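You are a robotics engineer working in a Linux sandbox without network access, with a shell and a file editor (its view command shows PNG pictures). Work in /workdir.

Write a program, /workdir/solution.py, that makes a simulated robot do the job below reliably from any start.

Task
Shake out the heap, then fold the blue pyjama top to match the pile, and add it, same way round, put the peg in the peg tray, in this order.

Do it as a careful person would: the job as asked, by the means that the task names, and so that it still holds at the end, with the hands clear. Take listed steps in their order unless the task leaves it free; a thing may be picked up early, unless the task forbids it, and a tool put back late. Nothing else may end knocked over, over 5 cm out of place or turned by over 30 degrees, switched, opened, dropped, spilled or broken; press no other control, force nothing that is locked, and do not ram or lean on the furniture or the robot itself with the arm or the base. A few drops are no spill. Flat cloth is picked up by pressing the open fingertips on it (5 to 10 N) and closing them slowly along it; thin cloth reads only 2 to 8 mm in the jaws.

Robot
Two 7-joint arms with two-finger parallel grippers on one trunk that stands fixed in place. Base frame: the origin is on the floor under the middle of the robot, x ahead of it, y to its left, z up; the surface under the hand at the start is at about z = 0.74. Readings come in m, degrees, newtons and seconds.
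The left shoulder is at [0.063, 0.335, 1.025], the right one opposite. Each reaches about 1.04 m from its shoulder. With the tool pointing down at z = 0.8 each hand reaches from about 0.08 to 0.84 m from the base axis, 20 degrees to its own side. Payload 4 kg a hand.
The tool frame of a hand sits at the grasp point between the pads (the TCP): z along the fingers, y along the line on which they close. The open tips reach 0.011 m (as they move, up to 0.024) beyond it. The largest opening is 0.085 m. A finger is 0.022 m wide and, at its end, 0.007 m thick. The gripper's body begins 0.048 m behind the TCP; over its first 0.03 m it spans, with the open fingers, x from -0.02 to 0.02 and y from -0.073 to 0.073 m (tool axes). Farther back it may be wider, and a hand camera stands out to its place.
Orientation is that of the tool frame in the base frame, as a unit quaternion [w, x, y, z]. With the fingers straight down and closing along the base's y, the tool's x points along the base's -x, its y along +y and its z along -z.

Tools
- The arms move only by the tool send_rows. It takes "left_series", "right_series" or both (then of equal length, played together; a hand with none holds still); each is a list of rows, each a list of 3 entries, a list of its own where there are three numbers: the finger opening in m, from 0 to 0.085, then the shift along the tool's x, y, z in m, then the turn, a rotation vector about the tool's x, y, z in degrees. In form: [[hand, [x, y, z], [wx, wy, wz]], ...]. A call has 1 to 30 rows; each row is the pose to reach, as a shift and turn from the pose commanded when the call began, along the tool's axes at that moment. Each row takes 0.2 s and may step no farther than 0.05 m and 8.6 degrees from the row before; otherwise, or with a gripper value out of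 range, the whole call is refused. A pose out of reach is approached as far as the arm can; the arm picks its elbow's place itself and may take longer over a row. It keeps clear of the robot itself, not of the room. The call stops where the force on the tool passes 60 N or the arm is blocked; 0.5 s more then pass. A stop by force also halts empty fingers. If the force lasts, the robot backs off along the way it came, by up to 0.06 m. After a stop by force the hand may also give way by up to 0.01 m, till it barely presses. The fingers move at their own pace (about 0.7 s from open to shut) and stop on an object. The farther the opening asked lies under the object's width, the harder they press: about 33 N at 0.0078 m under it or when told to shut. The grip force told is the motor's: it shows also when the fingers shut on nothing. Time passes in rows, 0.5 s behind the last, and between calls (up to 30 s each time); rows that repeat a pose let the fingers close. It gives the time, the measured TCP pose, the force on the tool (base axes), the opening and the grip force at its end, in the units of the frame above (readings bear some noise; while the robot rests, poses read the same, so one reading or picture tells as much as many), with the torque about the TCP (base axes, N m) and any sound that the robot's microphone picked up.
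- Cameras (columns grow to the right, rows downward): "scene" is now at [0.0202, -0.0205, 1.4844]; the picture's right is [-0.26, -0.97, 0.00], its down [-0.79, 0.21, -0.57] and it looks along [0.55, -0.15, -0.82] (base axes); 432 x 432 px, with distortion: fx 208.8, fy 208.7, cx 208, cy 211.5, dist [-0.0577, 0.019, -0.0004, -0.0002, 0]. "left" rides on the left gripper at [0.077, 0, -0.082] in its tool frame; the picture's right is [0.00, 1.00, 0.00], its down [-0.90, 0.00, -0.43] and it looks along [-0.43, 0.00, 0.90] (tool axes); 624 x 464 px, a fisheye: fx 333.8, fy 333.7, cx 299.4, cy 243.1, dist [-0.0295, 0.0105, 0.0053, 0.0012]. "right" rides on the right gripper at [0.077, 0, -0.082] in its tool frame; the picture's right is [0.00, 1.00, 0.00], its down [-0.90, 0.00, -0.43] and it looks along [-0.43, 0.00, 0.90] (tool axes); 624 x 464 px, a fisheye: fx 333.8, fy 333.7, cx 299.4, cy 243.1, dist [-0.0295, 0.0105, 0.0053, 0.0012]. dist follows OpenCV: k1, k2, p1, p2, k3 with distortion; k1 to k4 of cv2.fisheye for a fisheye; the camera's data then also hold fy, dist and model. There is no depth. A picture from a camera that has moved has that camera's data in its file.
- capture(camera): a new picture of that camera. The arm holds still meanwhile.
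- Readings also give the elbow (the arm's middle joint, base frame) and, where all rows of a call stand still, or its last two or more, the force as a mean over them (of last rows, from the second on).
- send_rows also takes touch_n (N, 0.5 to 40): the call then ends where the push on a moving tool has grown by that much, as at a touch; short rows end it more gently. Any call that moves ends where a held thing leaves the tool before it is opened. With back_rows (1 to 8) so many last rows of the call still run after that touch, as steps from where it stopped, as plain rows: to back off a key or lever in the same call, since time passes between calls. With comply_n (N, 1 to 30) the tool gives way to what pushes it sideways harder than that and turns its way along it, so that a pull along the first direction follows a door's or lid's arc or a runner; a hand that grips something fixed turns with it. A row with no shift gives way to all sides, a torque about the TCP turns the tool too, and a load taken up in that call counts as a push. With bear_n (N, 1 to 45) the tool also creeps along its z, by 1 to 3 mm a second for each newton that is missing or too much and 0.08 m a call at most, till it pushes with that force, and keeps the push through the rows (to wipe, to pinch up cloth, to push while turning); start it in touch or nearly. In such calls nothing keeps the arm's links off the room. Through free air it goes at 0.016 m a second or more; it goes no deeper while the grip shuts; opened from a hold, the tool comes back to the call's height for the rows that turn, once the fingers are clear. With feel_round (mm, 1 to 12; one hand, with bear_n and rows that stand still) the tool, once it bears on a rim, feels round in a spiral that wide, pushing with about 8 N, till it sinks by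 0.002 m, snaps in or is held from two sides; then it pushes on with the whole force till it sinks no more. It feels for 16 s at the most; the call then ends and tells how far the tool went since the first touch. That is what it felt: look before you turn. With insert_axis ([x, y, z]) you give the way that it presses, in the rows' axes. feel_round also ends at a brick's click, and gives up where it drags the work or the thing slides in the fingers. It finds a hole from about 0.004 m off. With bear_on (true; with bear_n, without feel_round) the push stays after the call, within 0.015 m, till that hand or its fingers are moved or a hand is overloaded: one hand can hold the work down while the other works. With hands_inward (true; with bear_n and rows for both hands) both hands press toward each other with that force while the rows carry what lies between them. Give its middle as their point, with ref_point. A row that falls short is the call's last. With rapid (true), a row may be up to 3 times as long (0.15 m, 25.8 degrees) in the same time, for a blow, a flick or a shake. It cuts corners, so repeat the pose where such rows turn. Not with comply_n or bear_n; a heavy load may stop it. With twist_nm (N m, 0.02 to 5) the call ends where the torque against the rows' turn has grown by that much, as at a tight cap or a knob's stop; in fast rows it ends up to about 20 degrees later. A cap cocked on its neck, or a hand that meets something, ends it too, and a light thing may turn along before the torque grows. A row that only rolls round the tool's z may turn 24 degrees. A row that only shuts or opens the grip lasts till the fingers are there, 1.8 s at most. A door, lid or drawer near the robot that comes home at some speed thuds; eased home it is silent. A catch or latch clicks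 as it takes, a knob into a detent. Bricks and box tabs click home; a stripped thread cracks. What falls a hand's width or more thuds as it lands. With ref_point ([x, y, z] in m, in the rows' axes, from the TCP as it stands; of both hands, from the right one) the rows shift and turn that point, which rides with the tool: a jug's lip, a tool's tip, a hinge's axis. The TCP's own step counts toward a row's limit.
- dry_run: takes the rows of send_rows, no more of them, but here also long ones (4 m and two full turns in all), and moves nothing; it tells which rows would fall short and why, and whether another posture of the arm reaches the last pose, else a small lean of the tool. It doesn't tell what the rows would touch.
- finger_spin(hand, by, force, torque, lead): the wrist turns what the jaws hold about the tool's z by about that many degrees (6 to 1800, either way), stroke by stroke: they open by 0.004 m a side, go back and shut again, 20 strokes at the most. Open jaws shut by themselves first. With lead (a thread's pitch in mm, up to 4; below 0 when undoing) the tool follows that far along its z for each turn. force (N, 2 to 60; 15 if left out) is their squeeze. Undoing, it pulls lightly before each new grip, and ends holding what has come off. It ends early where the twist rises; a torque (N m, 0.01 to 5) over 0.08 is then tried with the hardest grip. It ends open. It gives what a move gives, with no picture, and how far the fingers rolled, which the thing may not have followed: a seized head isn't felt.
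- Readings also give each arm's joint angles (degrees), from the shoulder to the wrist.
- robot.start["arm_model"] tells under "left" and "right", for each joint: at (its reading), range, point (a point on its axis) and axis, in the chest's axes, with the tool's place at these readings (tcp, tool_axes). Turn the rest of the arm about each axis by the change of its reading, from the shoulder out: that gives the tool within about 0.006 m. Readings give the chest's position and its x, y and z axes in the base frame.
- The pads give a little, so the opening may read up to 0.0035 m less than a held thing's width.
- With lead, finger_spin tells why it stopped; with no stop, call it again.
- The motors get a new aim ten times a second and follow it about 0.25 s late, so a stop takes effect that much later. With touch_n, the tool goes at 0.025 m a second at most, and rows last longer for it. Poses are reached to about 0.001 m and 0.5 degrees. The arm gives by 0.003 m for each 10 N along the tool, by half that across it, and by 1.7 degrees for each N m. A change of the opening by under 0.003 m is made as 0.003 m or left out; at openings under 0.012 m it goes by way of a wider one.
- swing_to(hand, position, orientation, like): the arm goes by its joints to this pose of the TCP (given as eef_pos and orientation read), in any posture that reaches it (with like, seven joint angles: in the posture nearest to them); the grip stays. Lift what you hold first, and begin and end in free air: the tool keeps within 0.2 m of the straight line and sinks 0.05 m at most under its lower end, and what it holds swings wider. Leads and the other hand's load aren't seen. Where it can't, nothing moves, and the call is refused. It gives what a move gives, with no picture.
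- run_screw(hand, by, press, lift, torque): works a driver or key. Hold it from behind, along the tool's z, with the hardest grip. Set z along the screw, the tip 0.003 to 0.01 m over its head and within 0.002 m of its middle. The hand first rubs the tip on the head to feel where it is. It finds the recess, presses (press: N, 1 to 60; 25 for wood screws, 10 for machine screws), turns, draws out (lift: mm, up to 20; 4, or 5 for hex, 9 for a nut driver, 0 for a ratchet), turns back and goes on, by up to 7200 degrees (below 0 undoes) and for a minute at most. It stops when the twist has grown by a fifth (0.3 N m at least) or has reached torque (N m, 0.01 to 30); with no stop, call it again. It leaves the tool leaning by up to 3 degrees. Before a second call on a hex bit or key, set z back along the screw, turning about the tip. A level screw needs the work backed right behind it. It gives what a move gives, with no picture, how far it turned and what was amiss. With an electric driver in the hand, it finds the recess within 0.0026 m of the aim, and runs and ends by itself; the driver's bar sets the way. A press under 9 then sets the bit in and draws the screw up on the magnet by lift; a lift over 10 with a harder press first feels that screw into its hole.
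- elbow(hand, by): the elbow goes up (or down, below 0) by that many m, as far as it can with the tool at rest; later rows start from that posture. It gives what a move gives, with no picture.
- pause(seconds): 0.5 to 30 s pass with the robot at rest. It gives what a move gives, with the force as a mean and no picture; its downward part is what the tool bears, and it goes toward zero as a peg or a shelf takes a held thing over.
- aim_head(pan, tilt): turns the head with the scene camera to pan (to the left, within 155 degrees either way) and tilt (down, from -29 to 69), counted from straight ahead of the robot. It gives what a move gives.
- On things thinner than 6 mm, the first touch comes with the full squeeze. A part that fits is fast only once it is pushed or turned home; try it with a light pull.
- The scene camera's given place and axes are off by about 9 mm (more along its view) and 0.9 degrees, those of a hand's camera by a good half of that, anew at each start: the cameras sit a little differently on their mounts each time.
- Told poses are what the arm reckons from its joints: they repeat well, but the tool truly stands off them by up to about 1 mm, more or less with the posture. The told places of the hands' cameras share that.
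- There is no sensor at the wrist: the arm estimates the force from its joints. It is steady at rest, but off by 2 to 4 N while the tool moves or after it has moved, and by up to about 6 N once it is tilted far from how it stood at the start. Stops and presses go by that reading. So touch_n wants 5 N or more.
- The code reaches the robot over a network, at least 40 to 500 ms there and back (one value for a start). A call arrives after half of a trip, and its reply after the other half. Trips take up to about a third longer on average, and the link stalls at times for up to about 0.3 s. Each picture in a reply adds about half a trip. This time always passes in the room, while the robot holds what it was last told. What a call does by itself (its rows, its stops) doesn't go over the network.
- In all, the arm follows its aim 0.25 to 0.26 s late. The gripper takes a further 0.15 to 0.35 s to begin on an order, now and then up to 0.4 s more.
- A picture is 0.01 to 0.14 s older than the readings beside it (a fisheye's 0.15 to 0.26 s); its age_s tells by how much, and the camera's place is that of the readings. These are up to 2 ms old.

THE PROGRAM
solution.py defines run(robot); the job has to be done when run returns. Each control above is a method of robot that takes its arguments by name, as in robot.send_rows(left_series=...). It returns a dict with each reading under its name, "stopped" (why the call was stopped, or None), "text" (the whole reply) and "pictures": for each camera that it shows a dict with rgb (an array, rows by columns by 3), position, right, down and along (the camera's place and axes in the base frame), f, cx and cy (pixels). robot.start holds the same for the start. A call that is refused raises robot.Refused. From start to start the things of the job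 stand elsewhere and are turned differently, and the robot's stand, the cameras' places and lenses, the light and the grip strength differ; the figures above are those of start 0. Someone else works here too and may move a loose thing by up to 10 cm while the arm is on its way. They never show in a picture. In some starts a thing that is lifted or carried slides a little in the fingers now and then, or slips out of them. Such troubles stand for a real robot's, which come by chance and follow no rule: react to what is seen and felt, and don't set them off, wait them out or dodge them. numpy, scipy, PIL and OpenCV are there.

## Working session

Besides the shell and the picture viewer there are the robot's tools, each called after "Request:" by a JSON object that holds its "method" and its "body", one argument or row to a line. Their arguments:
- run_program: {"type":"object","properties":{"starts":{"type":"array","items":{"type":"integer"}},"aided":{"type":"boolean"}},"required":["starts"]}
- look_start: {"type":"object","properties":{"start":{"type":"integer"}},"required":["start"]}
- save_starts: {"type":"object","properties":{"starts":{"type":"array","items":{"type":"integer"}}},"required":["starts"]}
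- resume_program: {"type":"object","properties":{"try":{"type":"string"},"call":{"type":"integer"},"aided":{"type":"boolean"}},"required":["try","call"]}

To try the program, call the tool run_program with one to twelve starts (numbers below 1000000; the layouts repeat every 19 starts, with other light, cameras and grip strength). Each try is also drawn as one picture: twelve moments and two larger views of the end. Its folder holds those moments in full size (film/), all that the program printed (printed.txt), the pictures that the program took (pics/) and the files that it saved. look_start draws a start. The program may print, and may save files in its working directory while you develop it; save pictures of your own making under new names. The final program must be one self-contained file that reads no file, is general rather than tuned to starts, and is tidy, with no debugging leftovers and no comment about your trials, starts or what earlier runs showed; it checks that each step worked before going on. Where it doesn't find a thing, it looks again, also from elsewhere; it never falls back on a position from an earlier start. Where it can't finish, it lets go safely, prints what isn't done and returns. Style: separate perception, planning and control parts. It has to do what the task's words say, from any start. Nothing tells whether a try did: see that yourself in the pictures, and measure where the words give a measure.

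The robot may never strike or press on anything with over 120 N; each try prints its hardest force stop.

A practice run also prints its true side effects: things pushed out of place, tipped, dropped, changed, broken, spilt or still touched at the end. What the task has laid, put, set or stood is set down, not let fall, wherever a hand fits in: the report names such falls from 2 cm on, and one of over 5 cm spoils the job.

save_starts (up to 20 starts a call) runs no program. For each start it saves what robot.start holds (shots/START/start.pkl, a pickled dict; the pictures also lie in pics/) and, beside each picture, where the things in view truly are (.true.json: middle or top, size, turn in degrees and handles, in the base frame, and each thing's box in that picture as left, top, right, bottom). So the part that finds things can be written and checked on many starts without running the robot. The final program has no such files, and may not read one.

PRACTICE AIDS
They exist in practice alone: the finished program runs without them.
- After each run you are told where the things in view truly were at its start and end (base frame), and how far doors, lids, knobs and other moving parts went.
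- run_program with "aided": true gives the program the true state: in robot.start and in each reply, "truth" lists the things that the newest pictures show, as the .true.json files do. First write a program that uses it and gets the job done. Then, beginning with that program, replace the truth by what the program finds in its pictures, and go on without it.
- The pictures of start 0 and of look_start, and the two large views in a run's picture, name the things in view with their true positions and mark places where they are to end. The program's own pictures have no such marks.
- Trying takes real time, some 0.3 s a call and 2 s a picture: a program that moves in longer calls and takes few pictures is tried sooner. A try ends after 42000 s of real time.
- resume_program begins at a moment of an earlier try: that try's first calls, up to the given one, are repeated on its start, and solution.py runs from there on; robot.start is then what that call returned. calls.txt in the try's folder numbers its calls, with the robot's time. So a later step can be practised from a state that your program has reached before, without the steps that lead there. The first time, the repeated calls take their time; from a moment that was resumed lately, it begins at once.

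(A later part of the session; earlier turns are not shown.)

```bash
cd /workdir; cat > geo.py <<'E'
import numpy as np, cv2, json, pickle
def project(cam,P):
    P=np.asarray(P,float); d=P-np.asarray(cam['position'])
    x=d@np.asarray(cam['right']); y=d@np.asarray(cam['down']); z=d@np.asarray(cam['along'])
    k=cam['dist']
    if cam['model']=='fisheye':
        r=np.hypot(x,y)+1e-12; th=np.arctan2(r,z)
        td=th*(1+k[0]*th**2+k[1]*th**4+k[2]*th**6+k[3]*th**8)
        u=x/r*td; v=y/r*td
    else:
        z=np.maximum(z,1e-3)
        a=x/z;b=y/z;r2=a*a+b*b
        g=1+k[0]*r2+k[1]*r2**2+k[4]*r2**3
        u=a*g+2*k[2]*a*b+k[3]*(r2+2*a*a); v=b*g+k[2]*(r2+2*b*b)+2*k[3]*a*b
    return np.stack([cam['f']*u+cam['cx'],cam['fy']*v+cam['cy']],-1)
def ortho(cam,z,x0,x1,y0,y1,res=0.001,rgb=None):
    xs=np.arange(x1,x0,-res); ys=np.arange(y1,y0,-res)
    X,Y=np.meshgrid(xs,ys,indexing='ij')
    uv=project(cam,np.stack([X,Y,X*0+z],-1)).astype(np.float32)
    return cv2.remap(cam['rgb'] if rgb is None else rgb,uv[...,0],uv[...,1],cv2.INTER_LINEAR)
def load(p):
    p=p.replace('.png','')
    c=json.load(open(p+'.json')); c['rgb']=cv2.imread(p+'.png')[...,::-1].copy(); return c
def start(i): return pickle.load(open(f'shots/{i}/start.pkl','rb'))
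def truth(i):
    d={}
    for c in ['scene','left','right']:
        for t in json.load(open(f'shots/{i}/pics/000_{c}.true.json'))['things']:
            if 'centre' in t: d[t['name']]=t
    return d
def grid(ims,n):
    ims=list(ims)
    while len(ims)%n: ims.append(ims[0]*0)
    return np.vstack([np.hstack(ims[i:i+n]) for i in range(0,len(ims),n)])
E
python3 -c "
from geo import *
ims=[]
for i in range(19):
    s=start(i); t=truth(i)['blue pyjama top']; c=np.array(t['centre'])
    print(i,np.round(np.array(t['own_corners'])-c,3)[:,:2].tolist(),np.round(np.array(t['neck'])-c,3))
    ims.append(ortho(s['pictures']['left'],0.76,c[0]-.16,c[0]+.16,c[1]-.16,c[1]+.16))
cv2.imwrite('view/heaps.png',grid(ims,5)[...,::-1])
"
```

```text
0 [[0.079, 0.004], [0.007, -0.004], [-0.049, 0.098], [0.055, -0.077]] [-0.084  0.022 -0.027]
1 [[-0.079, -0.004], [-0.007, 0.004], [0.049, -0.098], [-0.055, 0.077]] [ 0.084 -0.023 -0.027]
2 [[-0.079, -0.004], [-0.007, 0.004], [0.049, -0.098], [-0.055, 0.077]] [ 0.084 -0.023 -0.027]
3 [[-0.079, -0.004], [-0.007, 0.004], [0.049, -0.098], [-0.055, 0.077]] [ 0.084 -0.023 -0.027]
4 [[-0.079, -0.004], [-0.007, 0.004], [0.049, -0.098], [-0.055, 0.077]] [ 0.084 -0.022 -0.027]
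5 [[0.079, 0.004], [0.007, -0.004], [-0.049, 0.098], [0.055, -0.077]] [-0.084  0.022 -0.027]
6 [[-0.079, -0.004], [-0.007, 0.004], [0.049, -0.098], [-0.055, 0.077]] [ 0.084 -0.022 -0.027]
7 [[-0.079, -0.004], [-0.007, 0.004], [0.049, -0.098], [-0.055, 0.077]] [ 0.084 -0.023 -0.027]
8 [[-0.079, -0.004], [-0.007, 0.004], [0.049, -0.098], [-0.055, 0.077]] [ 0.084 -0.022 -0.027]
9 [[0.079, 0.004], [0.007, -0.004], [-0.049, 0.098], [0.055, -0.077]] [-0.084  0.022 -0.027]
10 [[0.079, 0.004], [0.007, -0.004], [-0.049, 0.098], [0.055, -0.077]] [-0.084  0.022 -0.027]
11 [[0.079, 0.004], [0.007, -0.004], [-0.049, 0.098], [0.055, -0.077]] [-0.084  0.022 -0.027]
12 [[0.079, 0.004], [0.007, -0.004], [-0.049, 0.098], [0.055, -0.077]] [-0.084  0.022 -0.027]
13 [[0.079, 0.004], [0.007, -0.004], [-0.049, 0.098], [0.055, -0.077]] [-0.084  0.022 -0.027]
14 [[0.079, 0.004], [0.007, -0.004], [-0.049, 0.098], [0.055, -0.077]] [-0.084  0.022 -0.027]
15 [[0.079, 0.004], [0.007, -0.004], [-0.049, 0.098], [0.055, -0.077]] [-0.084  0.022 -0.027]
16 [[-0.079, -0.004], [-0.007, 0.004], [0.049, -0.098], [-0.055, 0.077]] [ 0.084 -0.022 -0.027]
17 [[0.079, 0.004], [0.007, -0.004], [-0.049, 0.098], [0.055, -0.077]] [-0.084  0.022 -0.027]
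18 [[0.079, 0.004], [0.007, -0.004], [-0.049, 0.098], [0.055, -0.077]] [-0.084  0.022 -0.027]Traceback (most recent call last):
  File "<string>", line 8, in <module>
    cv2.imwrite('view/heaps.png',grid(ims,5)[...,::-1])
                                 ~~~~^^^^^^^
  File "/workdir/geo.py", line 34, in grid
    return np.vstack([np.hstack(ims[i:i+n]) for i in range(0,len(ims),n)])
                      ~~~~~~~~~^^^^^^^^^^^^
    return _nx.concatenate(arrs, 1, dtype=dtype, casting=casting)
           ~~~~~~~~~~~~~~~^^^^^^^^^^^^^^^^^^^^^^^^^^^^^^^^^^^^^^^
ValueError: all the input array dimensions except for the concatenation axis must match exactly, but along dimension 0, the array at index 0 has size 321 and the array at index 2 has size 320
```

View /workdir/view/heaps.png

```text
The path /workdir/view/heaps.png does not exist. Please provide a valid path.
```

```bash
cd /workdir; sed -i 's/xs=np.arange(x1,x0,-res); ys=np.arange(y1,y0,-res)/xs=x1-res*np.arange(round((x1-x0)\/res)); ys=y1-res*np.arange(round((y1-y0)\/res))/' geo.py
python3 -c "
from geo import *
ims=[]
for i in range(19):
    s=start(i); t=truth(i)['blue pyjama top']; c=np.array(t['centre'])
    ims.append(ortho(s['pictures']['left'],0.76,c[0]-.16,c[0]+.16,c[1]-.16,c[1]+.16))
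cv2.imwrite('view/heaps.png',grid(ims,5)[...,::-1])
"
```

```text
(no output)
```

View /workdir/view/heaps.png

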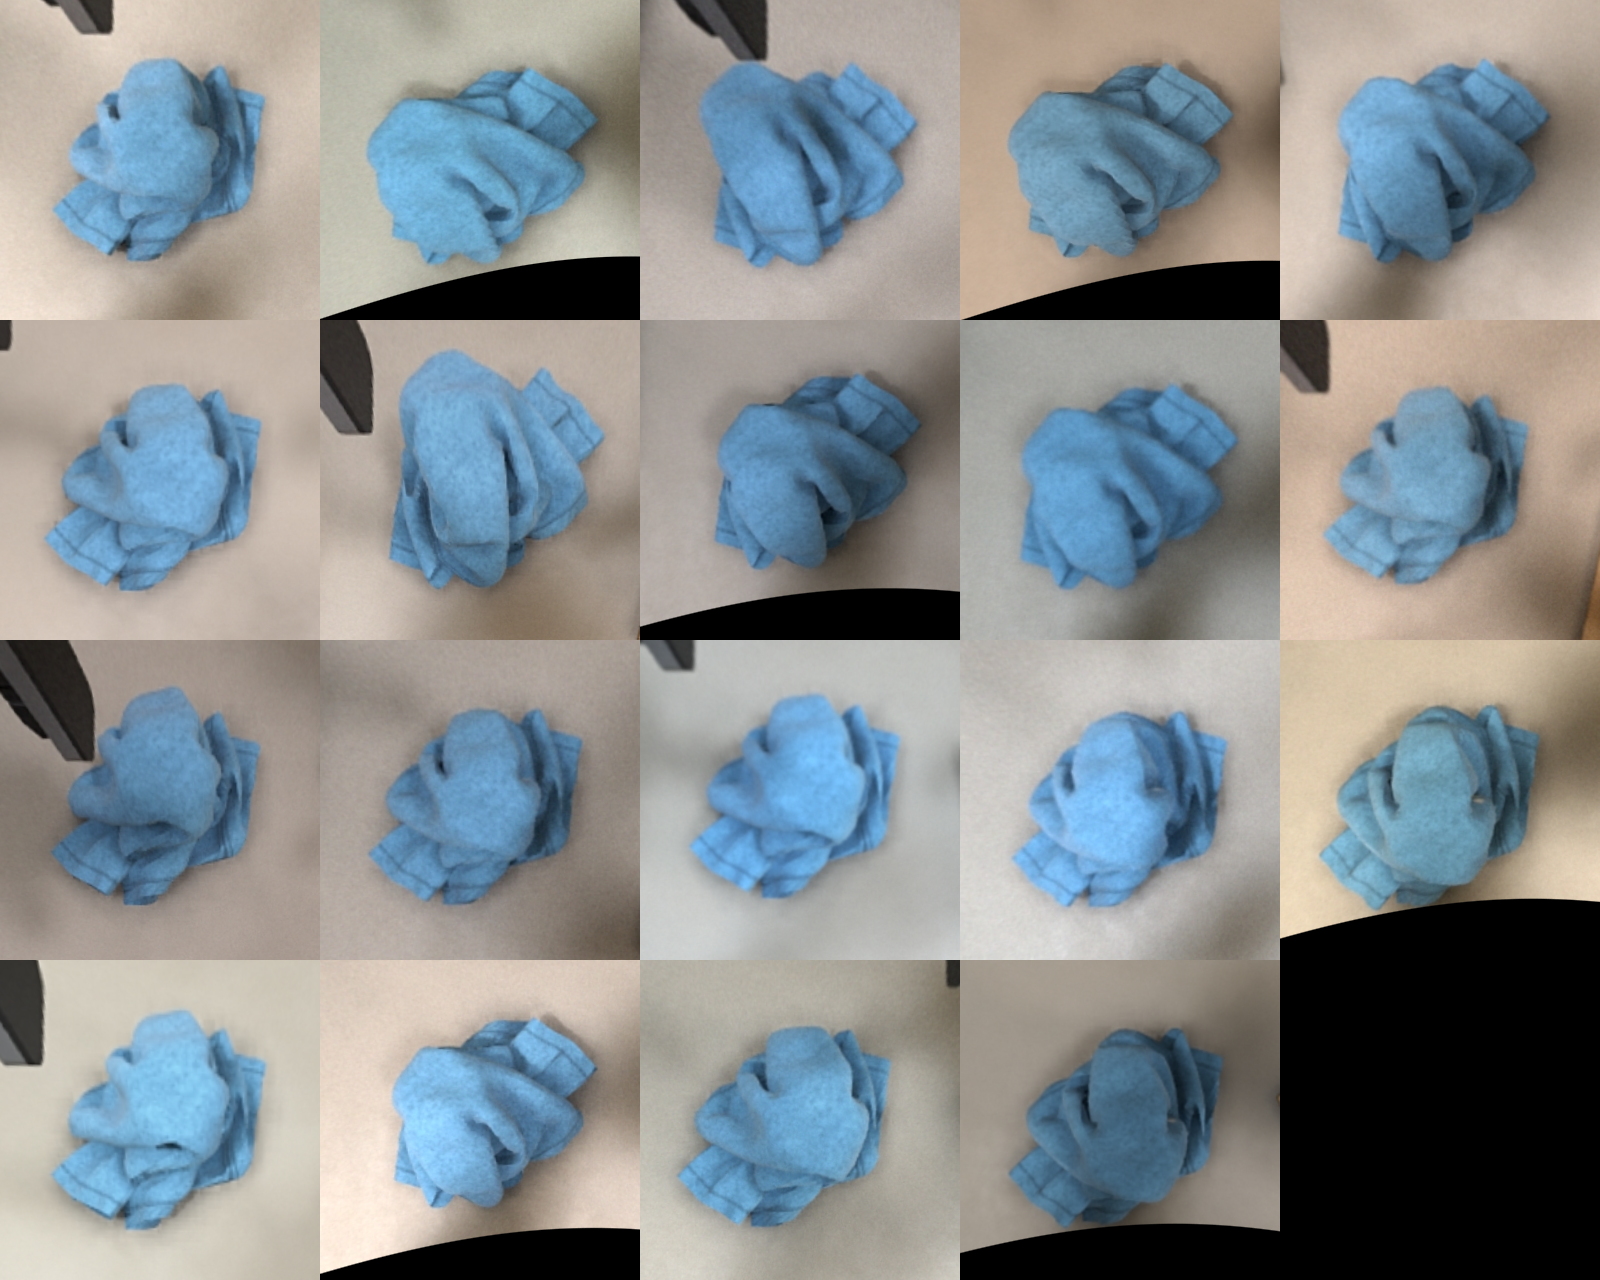

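```bash
cd /workdir; cat > solution.py <<'E'
import numpy as np, time
from scipy.spatial.transform import Rotation as Rot, Slerp

def down(yaw=0.0):
    return Rot.from_euler('z', yaw, degrees=True) * Rot.from_matrix(np.diag([-1.0, 1.0, -1.0]))

class Arms:
    def __init__(s, robot):
        s.robot = robot; s.last = robot.start
        s.grip = {h: min(0.085, robot.start[h+'_gripper_width']) for h in ('left','right')}
    def pose(s, h):
        w,x,y,z = s.last[h+'_orientation']
        return np.array(s.last[h+'_eef_pos']), Rot.from_quat([x,y,z,w])
    def move(s, step=0.045, turn=8.0, hold=0, **kw):
        goals = {h: kw.pop(h) for h in ('left','right') if h in kw}
        n = 1; paths = {}
        for h,(p,R,g) in goals.items():
            p0,R0 = s.pose(h)
            p = p0 if p is None else np.array(p); R = R0 if R is None else R
            n = max(n, int(np.ceil(np.linalg.norm(p-p0)/step)), int(np.ceil(np.degrees((R0.inv()*R).magnitude())/turn)))
            paths[h] = (p0,R0,p,R,s.grip[h] if g is None else g)
        rows = {}
        for h,(p0,R0,p,R,g) in paths.items():
            rv = (R0.inv()*R).as_rotvec()
            rows[h] = [(p0+(p-p0)*t, R0*Rot.from_rotvec(rv*t), g) for t in list(np.arange(1,n+1)/n)+[1.0]*hold]
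        return s.play(rows, **kw)
    def play(s, rows, **kw):
        n = len(next(iter(rows.values())))
        for i in range(0,n,30):
            args = {}
            for h,r in rows.items():
                p0,R0 = s.pose(h)
                args[h+'_series'] = [[float(g), R0.inv().apply(p-p0).tolist(), (R0.inv()*R).as_rotvec(degrees=True).tolist()] for p,R,g in r[i:i+30]]
                s.grip[h] = r[i:i+30][-1][2]
            t=time.time()
            s.last = s.robot.send_rows(**args, **kw)
            print('---', round(time.time()-t,1), s.last['text'].replace('\n',' | '), list(s.last.get('pictures',{})))
            if s.last['stopped']: break
        return s.last

def run(robot):
    A = Arms(robot)
    t = [x for x in robot.start['truth'] if 'blue' in x['name']][0]
    print(robot.start['truth'])
    c = np.array(t['centre'])
    A.move(left=([c[0],c[1],0.9],down(0),0.06))
    A.move(left=([c[0],c[1],0.80],down(0),0.06))
    A.move(left=(None,None,0.0))
    A.move(left=([0.5,0.1,1.3],down(0),0.0))
    for cam in ('scene','right','left'):
        t=time.time(); r = robot.capture(camera=cam); print(time.time()-t, r['text'], r.get('truth'))
E
```

```text
(no output)
```

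Request:
{"method": "run_program", "body": {
  "starts": [0],
  "aided": true
}}

```text
start 0: the program ran to its end; ended at 11 s after 7 calls; force stops 0; side effects: pyjama top is still touched; picture: runs/003_start0/film.png
truly, at the start (base frame, m): blue pyjama top middle [0.447, 0.101, 0.772], its own corners (two of the hem, then the upper outer ends) [[0.526, 0.105, 0.741], [0.454, 0.097, 0.741], [0.398, 0.199, 0.741], [0.502, 0.024, 0.741]], the middle of its top edge [0.363, 0.123, 0.745], 20% lying open; peg middle [0.334, -0.508, 0.748], turned -99.0 degrees; peg tray top [0.687, -0.39, 0.744], turned -86.0 degrees; folded yellow pyjama top middle [0.373, -0.324, 0.779], turned -88.0 degrees; folded green pyjama top middle [0.371, -0.321, 0.758], turned -91.0 degrees; linen board middle [0.37, -0.321, 0.744], turned -89.0 degrees; peg tray middle [0.687, -0.39, 0.755], turned -86.0 degrees
truly, at the end (base frame, m): blue pyjama top middle [0.491, 0.099, 1.155], its own corners (two of the hem, then the upper outer ends) [[0.546, 0.129, 1.078], [0.51, 0.095, 1.138], [0.417, 0.153, 1.089], [0.545, 0.081, 0.991]], the middle of its top edge [0.4, 0.103, 1.128], 13% lying open; peg middle [0.334, -0.508, 0.748], turned -99.0 degrees; peg tray top [0.687, -0.39, 0.744], turned -86.0 degrees; folded yellow pyjama top middle [0.373, -0.324, 0.779], turned -88.0 degrees; folded green pyjama top middle [0.371, -0.321, 0.758], turned -91.0 degrees; linen board middle [0.37, -0.321, 0.744], turned -89.0 degrees; peg tray middle [0.687, -0.39, 0.755], turned -86.0 degrees
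': [0.74, 0.748]}, {'name': 'peg tray', 'centre': [0.687, -0.39, 0.755], 'size': [0.1, 0.13, 0.03], 'yaw': -86.0, 'tilt': 0, 'foot_top_z': [0.74, 0.77]}]
6.445301532745361 taken [{'name': 'blue pyjama top', 'centre': [0.491, 0.099, 1.154], 'corners': [[0.574, 0.077, 1.007], [0.581, 0.129, 1.123], [0.41, 0.166, 1.093], [0.402, 0.077, 1.167]], 'top_z': 1.248, 'own_corners': [[0.547, 0.129, 1.078], [0.51, 0.095, 1.138], [0.417, 0.153, 1.089], [0.545, 0.081, 0.991]], 'lies_open': 0.13, 'neck': [0.4, 0.103, 1.128]}, {'name': 'peg', 'centre': [0.334, -0.508, 0.748], 'size': [0.078, 0.02, 0.016], 'yaw': -99.0, 'tilt': 0, 'foot_top_z': [0.74, 0.756]}, {'name': 'peg tray', 'top': [0.687, -0.39, 0.744], 'size': [0.09, 0.12], 'yaw': -86.0}, {'name': 'folded yellow pyjama top', 'centre': [0.373, -0.324, 0.779], 'size': [0.189, 0.229, 0.021], 'yaw': -88.0, 'tilt': 0, 'foot_top_z': [0.769, 0.79]}, {'name': 'folded green pyjama top', 'centre': [0.371, -0.321, 0.758], 'size': [0.189, 0.229, 0.021], 'yaw': -91.0, 'tilt': 0, 'foot_top_z': [0.746, 0.77]}, {'name': 'linen board', 'centre': [0.37, -0.321, 0.744], 'size': [0.24, 0.28, 0.008], 'yaw': -89.0, 'tilt': 0, 'foot_top_z': [0.74, 0.748]}, {'name': 'peg tray', 'centre': [0.687, -0.39, 0.755], 'size': [0.1, 0.13, 0.03], 'yaw': -86.0, 'tilt': 0, 'foot_top_z': [0.74, 0.77]}]
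6.973698854446411 taken [{'name': 'blue pyjama top', 'centre': [0.491, 0.099, 1.154], 'corners': [[0.571, 0.074, 1.0], [0.58, 0.129, 1.123], [0.41, 0.166, 1.093], [0.402, 0.077, 1.167]], 'top_z': 1.248, 'own_corners': [[0.547, 0.129, 1.078], [0.51, 0.095, 1.138], [0.417, 0.153, 1.089], [0.545, 0.08, 0.991]], 'lies_open': 0.13, 'neck': [0.4, 0.103, 1.128]}, {'name': 'peg', 'centre': [0.334, -0.508, 0.748], 'size': [0.078, 0.02, 0.016], 'yaw': -99.0, 'tilt': 0, 'foot_top_z': [0.74, 0.756]}, {'name': 'peg tray', 'top': [0.687, -0.39, 0.744], 'size': [0.09, 0.12], 'yaw': -86.0}, {'name': 'folded yellow pyjama top', 'centre': [0.373, -0.324, 0.779], 'size': [0.189, 0.229, 0.021], 'yaw': -88.0, 'tilt': 0, 'foot_top_z': [0.769, 0.79]}, {'name': 'folded green pyjama top', 'centre': [0.371, -0.321, 0.758], 'size': [0.189, 0.229, 0.021], 'yaw': -91.0, 'tilt': 0, 'foot_top_z': [0.746, 0.77]}, {'name': 'linen board', 'centre': [0.37, -0.321, 0.744], 'size': [0.24, 0.28, 0.008], 'yaw': -89.0, 'tilt': 0, 'foot_top_z': [0.74, 0.748]}, {'name': 'peg tray', 'centre': [0.687, -0.39, 0.755], 'size': [0.1, 0.13, 0.03], 'yaw': -86.0, 'tilt': 0, 'foot_top_z': [0.74, 0.77]}]
```

```bash
cd /workdir; ls -R runs/003_start0; cut -c1-700 runs/003_start0/printed.txt; cat runs/003_start0/calls.txt
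```

```text
runs/003_start0:
calls.txt
film
film.png
pics
printed.txt
solution.py

runs/003_start0/film:
00_0s.png
01_0s.png
02_5s.png
03_5s.png
04_5s.png
05_5s.png
06_9s.png
07_9s.png
08_9s.png
09_9s.png
10_11s.png
11_11s.png

runs/003_start0/pics:
000_left.json
000_left.png
000_right.json
000_right.png
000_scene.json
000_scene.png
006_scene.json
006_scene.png
007_right.json
007_right.png
008_left.json
008_left.png
[{'name': 'blue pyjama top', 'centre': [0.447, 0.101, 0.772], 'corners': [[0.518, 0.001, 0.744], [0.548, 0.05, 0.744], [0.4, 0.218, 0.748], [0.348, 0.145, 0.742]], 'top_z': 0.851, 'own_corners': [[0.526, 0.105, 0.741], [0.454, 0.097, 0.741], [0.398, 0.199, 0.741], [0.502, 0.024, 0.741]], 'lies_open': 0.2, 'neck': [0.363, 0.123, 0.745]}, {'name': 'peg', 'centre': [0.334, -0.508, 0.748], 'size': [0.078, 0.02, 0.016], 'yaw': -99.0, 'tilt': 0, 'foot_top_z': [0.74, 0.756]}, {'name': 'peg tray', 'top': [0.687, -0.39, 0.744], 'size': [0.09, 0.12], 'yaw': -86.0}, {'name': 'folded yellow pyjama top', 'centre': [0.373, -0.324, 0.779], 'size': [0.189, 0.229, 0.021], 'yaw': -88.0, 'tilt': 0, 'foot_top_z
--- 1.2 time_s: 1.7 | left_eef_pos: [0.4471, 0.1016, 0.9] | left_orientation: [-0.001, 0.001, 1.0, 0.0] | left_contact_force: [0.0, 1.0, 0.1] | left_torque: [-0.21, -0.09, -0.12] | left_gripper_width: 0.0605 | left_grip_force: 0.0 | left_joint angles: [16.7, 29.7, -20.1, 98.0, 12.0, 54.5, 138.7] | left_elbow: [0.26, 0.2758, 1.3909] | right_eef_pos: [0.4557, -0.3638, 1.0569] | right_orientation: [0.002, 0.0, 1.0, 0.0] | right_contact_force: [0.6, 0.5, -0.6] | right_torque: [-0.05, 0.11, -0.03] | right_gripper_width: 0.0851 | right_grip_force: 0.0 | right_joint angles: [48.1, 23.9, 77.7, 92.2, -23.6, 82.9, -148.4] | right_elbow: [0.1851, -0.206, 1.407] | left joints allow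 a turn about the tool
--- 6.3 time_s: 3.1 | left_eef_pos: [0.4472, 0.0999, 0.8002] | left_orientation: [-0.001, 0.001, 1.0, 0.001] | left_contact_force: [0.0, 0.1, 0.3] | left_torque: [0.02, -0.08, 0.02] | left_gripper_width: 0.0605 | left_grip_force: 0.0 | left_joint angles: [20.1, 39.1, -15.6, 103.9, 15.7, 39.2, 135.5] | left_elbow: [0.31, 0.2442, 1.3521] | right_eef_pos: [0.4557, -0.3638, 1.0568] | right_orientation: [0.002, 0.0, 1.0, 0.0] | right_contact_force: [0.7, 0.5, -0.8] | right_torque: [-0.06, 0.11, -0.01] | right_gripper_width: 0.0851 | right_grip_force: 0.0 | right_joint angles: [48.1, 23.9, 77.7, 92.2, -23.6, 82.9, -148.4] | right_elbow: [0.1851, -0.206, 1.407] | left joints allow a turn about the 
--- 29.7 time_s: 5.5 | left_eef_pos: [0.4473, 0.1002, 0.8001] | left_orientation: [0.0, -0.001, 1.0, 0.0] | left_contact_force: [0.0, -1.2, -0.5] | left_mean force: [0.11, -1.04, -0.17] | left_torque: [0.12, -0.11, -0.01] | left_gripper_width: 0.0095 | left_grip_force: 32.7 | left_joint angles: [20.0, 39.1, -15.7, 104.0, 15.7, 39.0, 135.3] | left_elbow: [0.31, 0.2448, 1.3531] | right_eef_pos: [0.4557, -0.3638, 1.0569] | right_orientation: [0.002, 0.0, 1.0, 0.0] | right_contact_force: [0.6, 0.6, -0.9] | right_mean force: [0.65, 0.57, -0.85] | right_torque: [-0.07, 0.09, -0.01] | right_gripper_width: 0.0851 | right_grip_force: 0.1 | right_joint angles: [48.1, 23.9, 77.7, 92.2, -23.6, 82.9, -14
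--- 49.0 time_s: 9.1 | left_eef_pos: [0.4906, 0.1013, 1.2291] | left_orientation: [0.004, -0.003, 1.0, -0.004] | left_contact_force: [-1.1, -0.1, -1.6] | left_torque: [-0.05, -0.13, -0.12] | left_gripper_width: 0.0095 | left_grip_force: 32.9 | left_joint angles: [26.3, 29.5, -4.1, 32.6, 2.2, 117.3, 150.9] | left_elbow: [0.248, 0.243, 1.3911] | left hand out of reach, approached as far as the arm can: row 11 (row 11: joint 6 at its end (1 is at the shoulder); short by 0.029 m and 0.0 degrees) | right_eef_pos: [0.4557, -0.3638, 1.0568] | right_orientation: [0.002, 0.0, 1.0, 0.0] | right_contact_force: [0.6, 0.7, -1.0] | right_torque: [-0.05, 0.1, -0.03] | right_gripper_width: 0.0851 | right_gr
4.001434564590454 taken [{'name': 'blue pyjama top', 'centre': [0.491, 0.099, 1.154], 'corners': [[0.574, 0.078, 1.007], [0.58, 0.129, 1.124], [0.41, 0.165, 1.093], [0.402, 0.077, 1.167]], 'top_z': 1.248, 'own_corners': [[0.546, 0.129, 1.078], [0.51, 0.095, 1.138], [0.417, 0.153, 1.089], [0.545, 0.082, 0.991]], 'lies_open': 0.13, 'neck': [0.4, 0.103, 1.128]}, {'name': 'peg', 'centre': [0.334, -0.508, 0.748], 'size': [0.078, 0.02, 0.016], 'yaw': -99.0, 'tilt': 0, 'foot_top_z': [0.74, 0.756]}, {'name': 'peg tray', 'top': [0.687, -0.39, 0.744], 'size': [0.09, 0.12], 'yaw': -86.0}, {'name': 'folded yellow pyjama top', 'centre': [0.373, -0.324, 0.779], 'size': [0.189, 0.229, 0.021], 'yaw': -88.0,
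6.445301532745361 taken [{'name': 'blue pyjama top', 'centre': [0.491, 0.099, 1.154], 'corners': [[0.574, 0.077, 1.007], [0.581, 0.129, 1.123], [0.41, 0.166, 1.093], [0.402, 0.077, 1.167]], 'top_z': 1.248, 'own_corners': [[0.547, 0.129, 1.078], [0.51, 0.095, 1.138], [0.417, 0.153, 1.089], [0.545, 0.081, 0.991]], 'lies_open': 0.13, 'neck': [0.4, 0.103, 1.128]}, {'name': 'peg', 'centre': [0.334, -0.508, 0.748], 'size': [0.078, 0.02, 0.016], 'yaw': -99.0, 'tilt': 0, 'foot_top_z': [0.74, 0.756]}, {'name': 'peg tray', 'top': [0.687, -0.39, 0.744], 'size': [0.09, 0.12], 'yaw': -86.0}, {'name': 'folded yellow pyjama top', 'centre': [0.373, -0.324, 0.779], 'size': [0.189, 0.229, 0.021], 'yaw': -88.0
6.973698854446411 taken [{'name': 'blue pyjama top', 'centre': [0.491, 0.099, 1.154], 'corners': [[0.571, 0.074, 1.0], [0.58, 0.129, 1.123], [0.41, 0.166, 1.093], [0.402, 0.077, 1.167]], 'top_z': 1.248, 'own_corners': [[0.547, 0.129, 1.078], [0.51, 0.095, 1.138], [0.417, 0.153, 1.089], [0.545, 0.08, 0.991]], 'lies_open': 0.13, 'neck': [0.4, 0.103, 1.128]}, {'name': 'peg', 'centre': [0.334, -0.508, 0.748], 'size': [0.078, 0.02, 0.016], 'yaw': -99.0, 'tilt': 0, 'foot_top_z': [0.74, 0.756]}, {'name': 'peg tray', 'top': [0.687, -0.39, 0.744], 'size': [0.09, 0.12], 'yaw': -86.0}, {'name': 'folded yellow pyjama top', 'centre': [0.373, -0.324, 0.779], 'size': [0.189, 0.229, 0.021], 'yaw': -88.0, 't
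1 1.7 s send_rows
2 3.1 s send_rows
3 5.5 s send_rows
4 9.1 s send_rows
5 9.4 s capture
6 9.8 s capture
7 10.3 s capture
```

View /workdir/runs/003_start0/film.png

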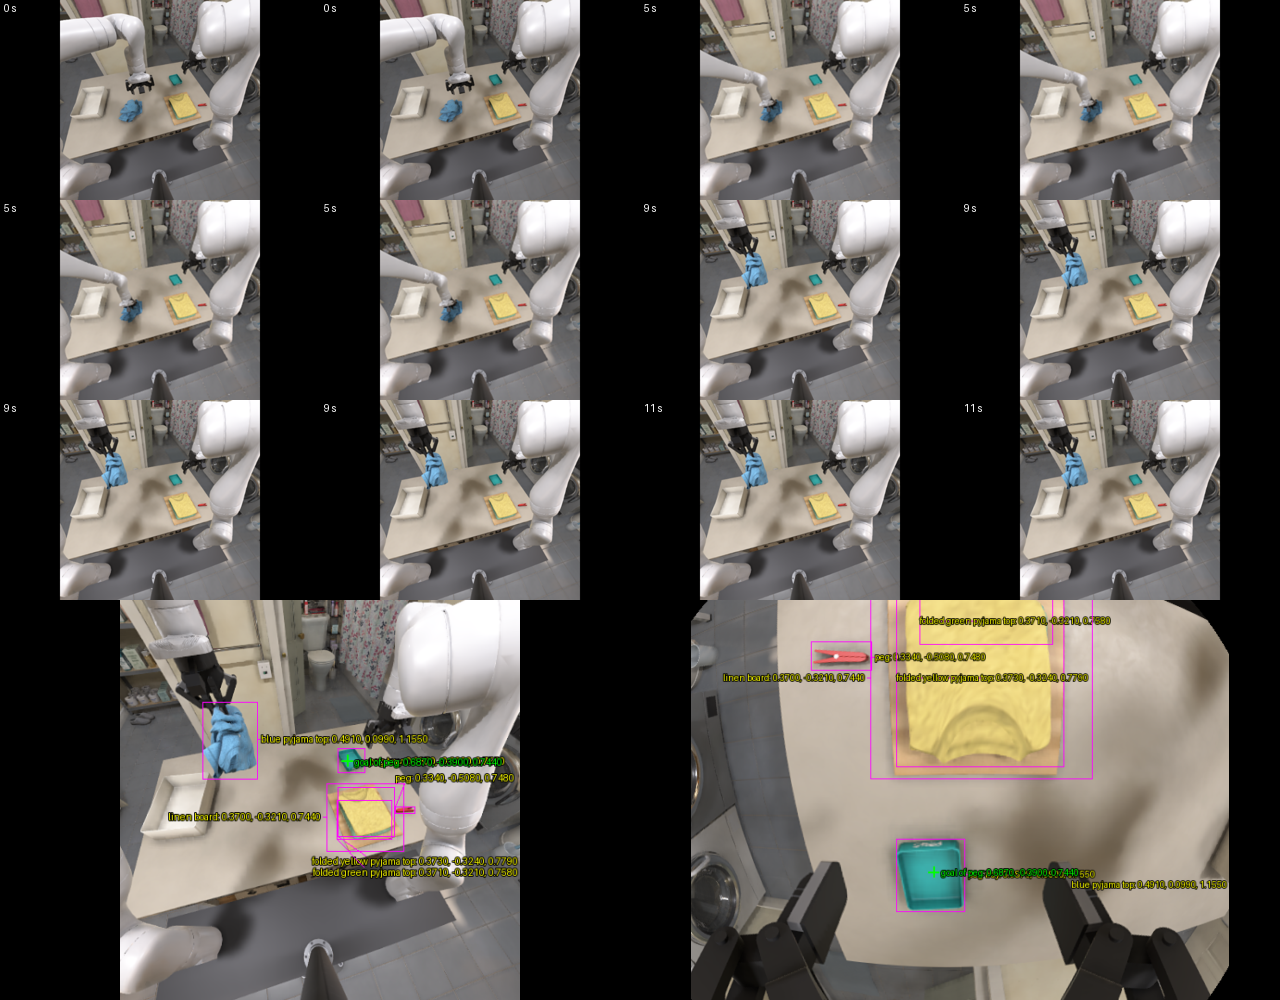

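```bash
cd /workdir; python3 -c "
from geo import *
a=[cv2.imread('runs/003_start0/pics/'+n) for n in ['006_scene.png','008_left.png']]
a[0]=cv2.resize(a[0],(464,464))
cv2.imwrite('view/a.png',np.hstack(a))
"; grep -o 'left joints allow[^|]*' runs/003_start0/printed.txt | head -3; sed -n 5p runs/003_start0/printed.txt; which gcc cc g++ clang tcc rustc go node; python3 -c "
import importlib
for m in ['numba','matplotlib','sklearn','skimage','torch','jax','cffi']:
    try: importlib.import_module(m); print(m,'ok')
    except Exception as e: print(m,'no')
"
```

```text
left joints allow a turn about the tool's z of: [80.0, -360.0] 
left joints allow a turn about the tool's z of: [80.0, -360.0] 
left joints allow a turn about the tool's z of: [80.0, -360.0] 
--- 49.0 time_s: 9.1 | left_eef_pos: [0.4906, 0.1013, 1.2291] | left_orientation: [0.004, -0.003, 1.0, -0.004] | left_contact_force: [-1.1, -0.1, -1.6] | left_torque: [-0.05, -0.13, -0.12] | left_gripper_width: 0.0095 | left_grip_force: 32.9 | left_joint angles: [26.3, 29.5, -4.1, 32.6, 2.2, 117.3, 150.9] | left_elbow: [0.248, 0.243, 1.3911] | left hand out of reach, approached as far as the arm can: row 11 (row 11: joint 6 at its end (1 is at the shoulder); short by 0.029 m and 0.0 degrees) | right_eef_pos: [0.4557, -0.3638, 1.0568] | right_orientation: [0.002, 0.0, 1.0, 0.0] | right_contact_force: [0.6, 0.7, -1.0] | right_torque: [-0.05, 0.1, -0.03] | right_gripper_width: 0.0851 | right_grip_force: 0.0 | right_joint angles: [48.1, 23.9, 77.7, 92.2, -23.6, 82.9, -148.4] | right_elbow: [0.1859, -0.2061, 1.4069] | left joints allow a turn about the tool's z of: [30.0, -330.0] | chest position: [0.0001, 0.0002, 1.0249] | chest axes: [[1.0, 0.0, 0.0], [0.0, 1.0, 0.0], [0.0, 0.0, 1.0]] | head pan, tilt: [-15.0, 55.4] []
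numba no
matplotlib no
sklearn no
skimage no
torch no
jax no
cffi nowhich: no gcc in (/usr/local/sbin:/usr/local/bin:/usr/sbin:/usr/bin:/sbin:/bin)
which: no cc in (/usr/local/sbin:/usr/local/bin:/usr/sbin:/usr/bin:/sbin:/bin)
which: no g++ in (/usr/local/sbin:/usr/local/bin:/usr/sbin:/usr/bin:/sbin:/bin)
which: no clang in (/usr/local/sbin:/usr/local/bin:/usr/sbin:/usr/bin:/sbin:/bin)
which: no tcc in (/usr/local/sbin:/usr/local/bin:/usr/sbin:/usr/bin:/sbin:/bin)
which: no rustc in (/usr/local/sbin:/usr/local/bin:/usr/sbin:/usr/bin:/sbin:/bin)
which: no go in (/usr/local/sbin:/usr/local/bin:/usr/sbin:/usr/bin:/sbin:/bin)
which: no node in (/usr/local/sbin:/usr/local/bin:/usr/sbin:/usr/bin:/sbin:/bin)
```

View /workdir/view/a.png

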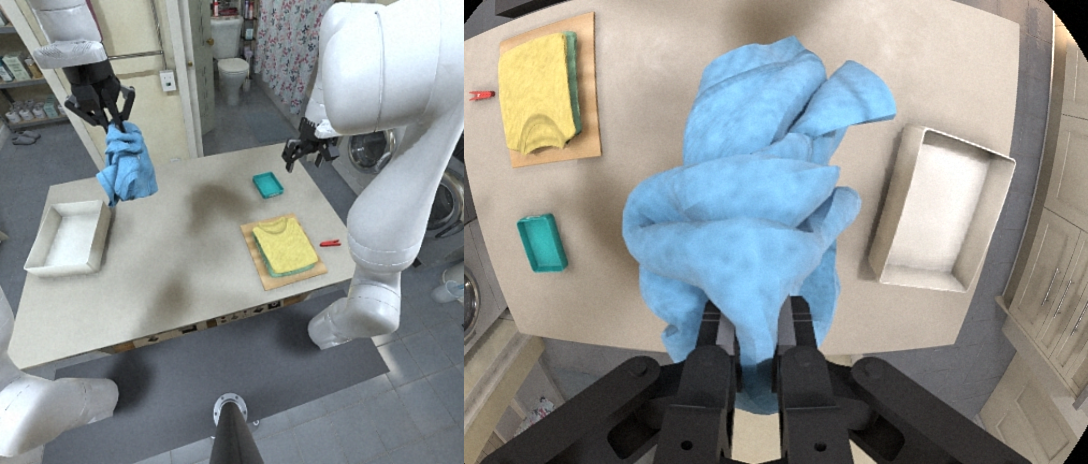

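```bash
cd /workdir; cat > kin.py <<'E'
import numpy as np
from scipy.spatial.transform import Rotation as Rot
from geo import start
M=start(0)['arm_model']; CH=np.array([0,0,1.0249])
def rod(a,t):
    K=np.array([[0,-a[2],a[1]],[a[2],0,-a[0]],[-a[1],a[0],0]]); return np.eye(3)+np.sin(t)*K+(1-np.cos(t))*K@K
def fk(h,q):
    m=M[h]; R=np.eye(3); t=np.zeros(3); P=[];A=[]
    for i in range(7):
        a=np.array(m['axis'][i]); a/=np.linalg.norm(a); p=np.array(m['point'][i])
        P.append(R@p+t+CH);A.append(R@a)
        Ri=rod(a,np.radians(q[i]-m['at'][i])); t=t+R@(p-Ri@p); R=R@Ri
    return R@np.array(m['tcp'])+t+CH, R@np.array(m['tool_axes']).T, np.array(P),np.array(A)
def ik(h,p,R,q,it=60,center=0.0):
    q=np.array(q,float); rg=np.array(M[h]['range'])
    for _ in range(it):
        pp,RR,P,A=fk(h,q)
        e=np.r_[p-pp,0.3*Rot.from_matrix(R@RR.T).as_rotvec()]
        J=np.vstack([np.cross(A,pp-P).T,0.3*A.T])
        u=(q-rg.mean(1))/(rg[:,1]-rg[:,0])*2
        w=1/(1+30*np.clip(np.abs(u)-0.85,0,1)/0.15)
        Ji=(J*w).T@np.linalg.inv((J*w)@J.T+1e-4*np.eye(6))
        dq=Ji@e
        dq+= (np.eye(7)-Ji@J)@(-0.1*u**7)
        dq*=min(1,0.3/np.abs(dq).max())
        q=np.clip(q+np.degrees(dq),rg[:,0],rg[:,1])
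    pp,RR,P,A=fk(h,q)
    return q,np.linalg.norm(p-pp)+0.3*Rot.from_matrix(R@RR.T).magnitude()
def down(yaw=0,pitch=0,roll=0):
    return (Rot.from_euler('y',-pitch,degrees=True)*Rot.from_euler('x',roll,degrees=True)*Rot.from_euler('z',yaw,degrees=True)).as_matrix()@np.diag([-1.,1,-1])
E
python3 -c "
from kin import *
np.set_printoptions(precision=3,suppress=True,linewidth=200)
print(fk('left',[26.3, 29.5, -4.1, 32.6, 2.2, 117.3, 150.9])[:2])
for h in ['left','right']:
  print(fk(h,[0]*7)[2], fk(h,[0]*7)[:2])
for pitch in [0,30,45,60,90]:
  for x in [0.25,0.35,0.45,0.55,0.65,0.75,0.85]:
    out=[]
    for y in [-0.1,0.1,0.3]:
      q=M['left']['at']; zs=[]
      for z in np.arange(0.75,1.75,0.05):
        q2,e=ik('left',np.array([x,y,z]),down(0,pitch),q,25)
        if e<0.003: zs.append(z); q=q2
      out.append((round(min(zs),2),round(max(zs),2)) if zs else None)
    print(pitch,x,[tuple(map(float,o)) if o else None for o in out])
"
```

```text
(array([0.491, 0.102, 1.229]), array([[-1.   , -0.004,  0.009],
       [-0.005,  1.   , -0.006],
       [-0.009, -0.007, -1.   ]]))
[[0.06  0.33  0.896]
 [0.06  0.335 1.025]
 [0.06  0.342 1.235]
 [0.06  0.335 1.446]
 [0.06  0.329 1.654]
 [0.06  0.329 1.76 ]
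 [0.06  0.329 1.927]] (array([0.06 , 0.329, 2.07 ]), array([[-1.,  0.,  0.],
       [-0., -1., -0.],
       [ 0., -0.,  1.]]))
[[ 0.06  -0.33   0.896]
 [ 0.06  -0.335  1.025]
 [ 0.06  -0.342  1.235]
 [ 0.06  -0.335  1.446]
 [ 0.06  -0.329  1.654]
 [ 0.06  -0.329  1.76 ]
 [ 0.06  -0.329  1.927]] (array([ 0.06 , -0.329,  2.07 ]), array([[-1.,  0., -0.],
       [-0., -1.,  0.],
       [-0.,  0.,  1.]]))
0 0.25 [(0.75, 1.2), (0.75, 1.25), (0.85, 1.25)]
0 0.35 [(0.75, 1.2), (0.75, 1.25), (0.75, 1.25)]
0 0.45 [(0.75, 1.1), (0.75, 1.2), (0.75, 1.25)]
0 0.55 [(0.75, 1.0), (0.75, 1.15), (0.75, 1.2)]
0 0.65 [(0.75, 0.8), (0.75, 1.05), (0.75, 1.1)]
0 0.75 [None, (0.75, 0.8), (0.75, 0.9)]
0 0.85 [None, None, None]
30 0.25 [(0.75, 1.3), (0.8, 1.4), (1.0, 1.4)]
30 0.35 [(0.75, 1.3), (0.75, 1.4), (1.0, 1.4)]
30 0.45 [(0.75, 1.25), (0.75, 1.35), (0.85, 1.4)]
30 0.55 [(0.75, 1.2), (0.75, 1.35), (0.75, 1.35)]
30 0.65 [(0.75, 1.15), (0.75, 1.3), (0.75, 1.3)]
30 0.75 [(0.75, 1.0), (0.75, 1.2), (0.75, 1.2)]
30 0.85 [None, (0.75, 1.0), (0.75, 1.1)]
45 0.25 [(0.75, 1.35), (0.75, 1.45), (1.05, 1.45)]
45 0.35 [(0.75, 1.35), (0.75, 1.45), (1.05, 1.5)]
45 0.45 [(0.75, 1.35), (0.75, 1.45), (1.0, 1.5)]
45 0.55 [(0.75, 1.3), (0.75, 1.4), (0.75, 1.45)]
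45 0.65 [(0.75, 1.25), (0.75, 1.35), (0.75, 1.4)]
45 0.75 [(0.75, 1.15), (0.75, 1.3), (0.75, 1.35)]
45 0.85 [(0.75, 0.95), (0.75, 1.2), (0.75, 1.25)]
60 0.25 [(0.75, 1.45), (0.75, 1.55), (1.1, 1.55)]
60 0.35 [(0.75, 1.45), (0.75, 1.55), (1.15, 1.55)]
60 0.45 [(0.75, 1.45), (0.75, 1.55), (1.1, 1.55)]
60 0.55 [(0.75, 1.4), (0.75, 1.5), (0.8, 1.55)]
60 0.65 [(0.75, 1.35), (0.75, 1.45), (0.75, 1.5)]
60 0.75 [(0.75, 1.25), (0.75, 1.4), (0.75, 1.45)]
60 0.85 [(0.75, 1.15), (0.75, 1.3), (0.75, 1.35)]
90 0.25 [(0.75, 1.6), (0.75, 1.7), (0.75, 1.7)]
90 0.35 [(0.75, 1.6), (0.75, 1.7), (0.75, 1.7)]
90 0.45 [(0.75, 1.6), (0.75, 1.7), (0.75, 0.75)]
90 0.55 [(0.75, 1.55), (0.75, 1.65), (0.75, 0.85)]
90 0.65 [(0.75, 1.55), (0.75, 1.65), (0.75, 1.65)]
90 0.75 [(0.75, 1.45), (0.75, 1.6), (0.75, 1.6)]
90 0.85 [(0.75, 1.35), (0.75, 1.5), (0.75, 1.55)]
```

```bash
cd /workdir; cat > lib0.py <<'E'
import numpy as np, time
from scipy.spatial.transform import Rotation as Rot, Slerp

def down(yaw=0.0, pitch=0.0, roll=0.0, head=0.0):
    return Rot.from_euler('z', head, degrees=True)*Rot.from_euler('y', -pitch, degrees=True)*Rot.from_euler('x', roll, degrees=True)*Rot.from_euler('z', yaw, degrees=True) * Rot.from_matrix(np.diag([-1.0, 1.0, -1.0]))

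def brief(r):
    keep=[]
    for l in r['text'].split('\n'):
        if any(k in l for k in ('chest','head pan','torque','elbow:','allow a turn','orientation')): continue
        keep.append(l.replace('left_','L').replace('right_','R'))
    return ' | '.join(keep)

class Arms:
    def __init__(s, robot):
        s.robot = robot; s.last = robot.start
        s.grip = {h: (0.0 if robot.start[h+'_grip_force']>10 else min(0.085, robot.start[h+'_gripper_width'])) for h in ('left','right')}
    def pose(s, h):
        w,x,y,z = s.last[h+'_orientation']
        return np.array(s.last[h+'_eef_pos']), Rot.from_quat([x,y,z,w])
    def path(s, ways, step=0.045, turn=8.0, hold=0, **kw):
        cur={h:s.pose(h)+(s.grip[h],) for w in ways for h in w if h in ('left','right')}
        rows={h:[] for h in cur}
        for w in ways:
            n=w.get('n',1); seg={}
            for h in cur:
                p0,R0,g0=cur[h]; p,R,g=w.get(h,(None,None,None))
                p = p0 if p is None else np.array(p,float); R = R0 if R is None else R; g=g0 if g is None else g
                n = max(n, int(np.ceil(np.linalg.norm(p-p0)/w.get('step',step))), int(np.ceil(np.degrees((R0.inv()*R).magnitude())/turn)))
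                seg[h]=(p0,R0,p,R,g); cur[h]=(p,R,g)
            for h,(p0,R0,p,R,g) in seg.items():
                rv = (R0.inv()*R).as_rotvec()
                rows[h]+=[(p0+(p-p0)*t, R0*Rot.from_rotvec(rv*t), g) for t in np.arange(1,n+1)/n]
        for h in rows: rows[h]+=[rows[h][-1]]*hold
        return s.play(rows, **kw)
    def move(s, **kw):
        goals = {h: kw.pop(h) for h in ('left','right','n') if h in kw}
        return s.path([goals], **kw)
    def play(s, rows, **kw):
        n = len(next(iter(rows.values())))
        for i in range(0,n,30):
            args = {}
            for h,r in rows.items():
                p0,R0 = s.pose(h)
                args[h+'_series'] = [[float(g), R0.inv().apply(p-p0).tolist(), (R0.inv()*R).as_rotvec(degrees=True).tolist()] for p,R,g in r[i:i+30]]
                s.grip[h] = r[i:i+30][-1][2]
            t=time.time()
            s.last = s.robot.send_rows(**args, **kw)
            print('---', min(30,n-i),'rows',round(time.time()-t,1), brief(s.last))
            if s.last['stopped']: break
        return s.last
    def cap(s, cam):
        r=s.robot.capture(camera=cam); s.truth=r.get('truth')
        if s.truth:
            s.top=[x for x in s.truth if 'blue' in x['name']]; s.top=s.top[0] if s.top else None
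            print('cap',cam,s.top)
        return r['pictures'][cam]
E
cat lib0.py > solution.py; cat >> solution.py <<'E'
def run(robot):
    print('wall',time.time())
    A = Arms(robot)
    t = [x for x in robot.start['truth'] if 'blue' in x['name']][0]
    c = np.array(t['centre']); k=np.array(t['own_corners'][2])
    sg=np.sign(k[1]-c[1])
    p=k+sg*np.array([-0.012,-0.025,0])
    look=([0.5,-0.3,1.12],down(0,65,0,90),None)
    A.path([dict(left=([p[0],p[1],0.86],down(0),0.04),right=([0.45,-0.35,1.1],down(0,40,0,0),None))])
    A.cap('left')
    A.move(left=([p[0],p[1],0.772],down(0),0.04))
    p0,R0=A.pose('left')
    A.play({'left':[(p0,R0,0.04)]*4},bear_n=7)
    p0,R0=A.pose('left')
    A.play({'left':[(p0,R0,g) for g in (0.03,0.02,0.0,0.0)]},bear_n=7)
    A.path([dict(left=([p[0],p[1],0.9],None,None)),dict(left=([0.5,0.15,1.45],down(0,60),None),right=([0.45,-0.25,1.1],down(0,65,0,80),None))])
    A.cap('scene');A.cap('right')
    p0,R0=A.pose('left'); up=np.array([0,0,1.0])
    A.play({'left':[(p0-up*d,R0,0.0) for d in (0.12,0.12,0,0,0.12,0.12,0,0)]},rapid=True)
    A.cap('scene');A.cap('right');A.cap('left')
    print('wall',time.time())
E
```

```text
(no output)
```

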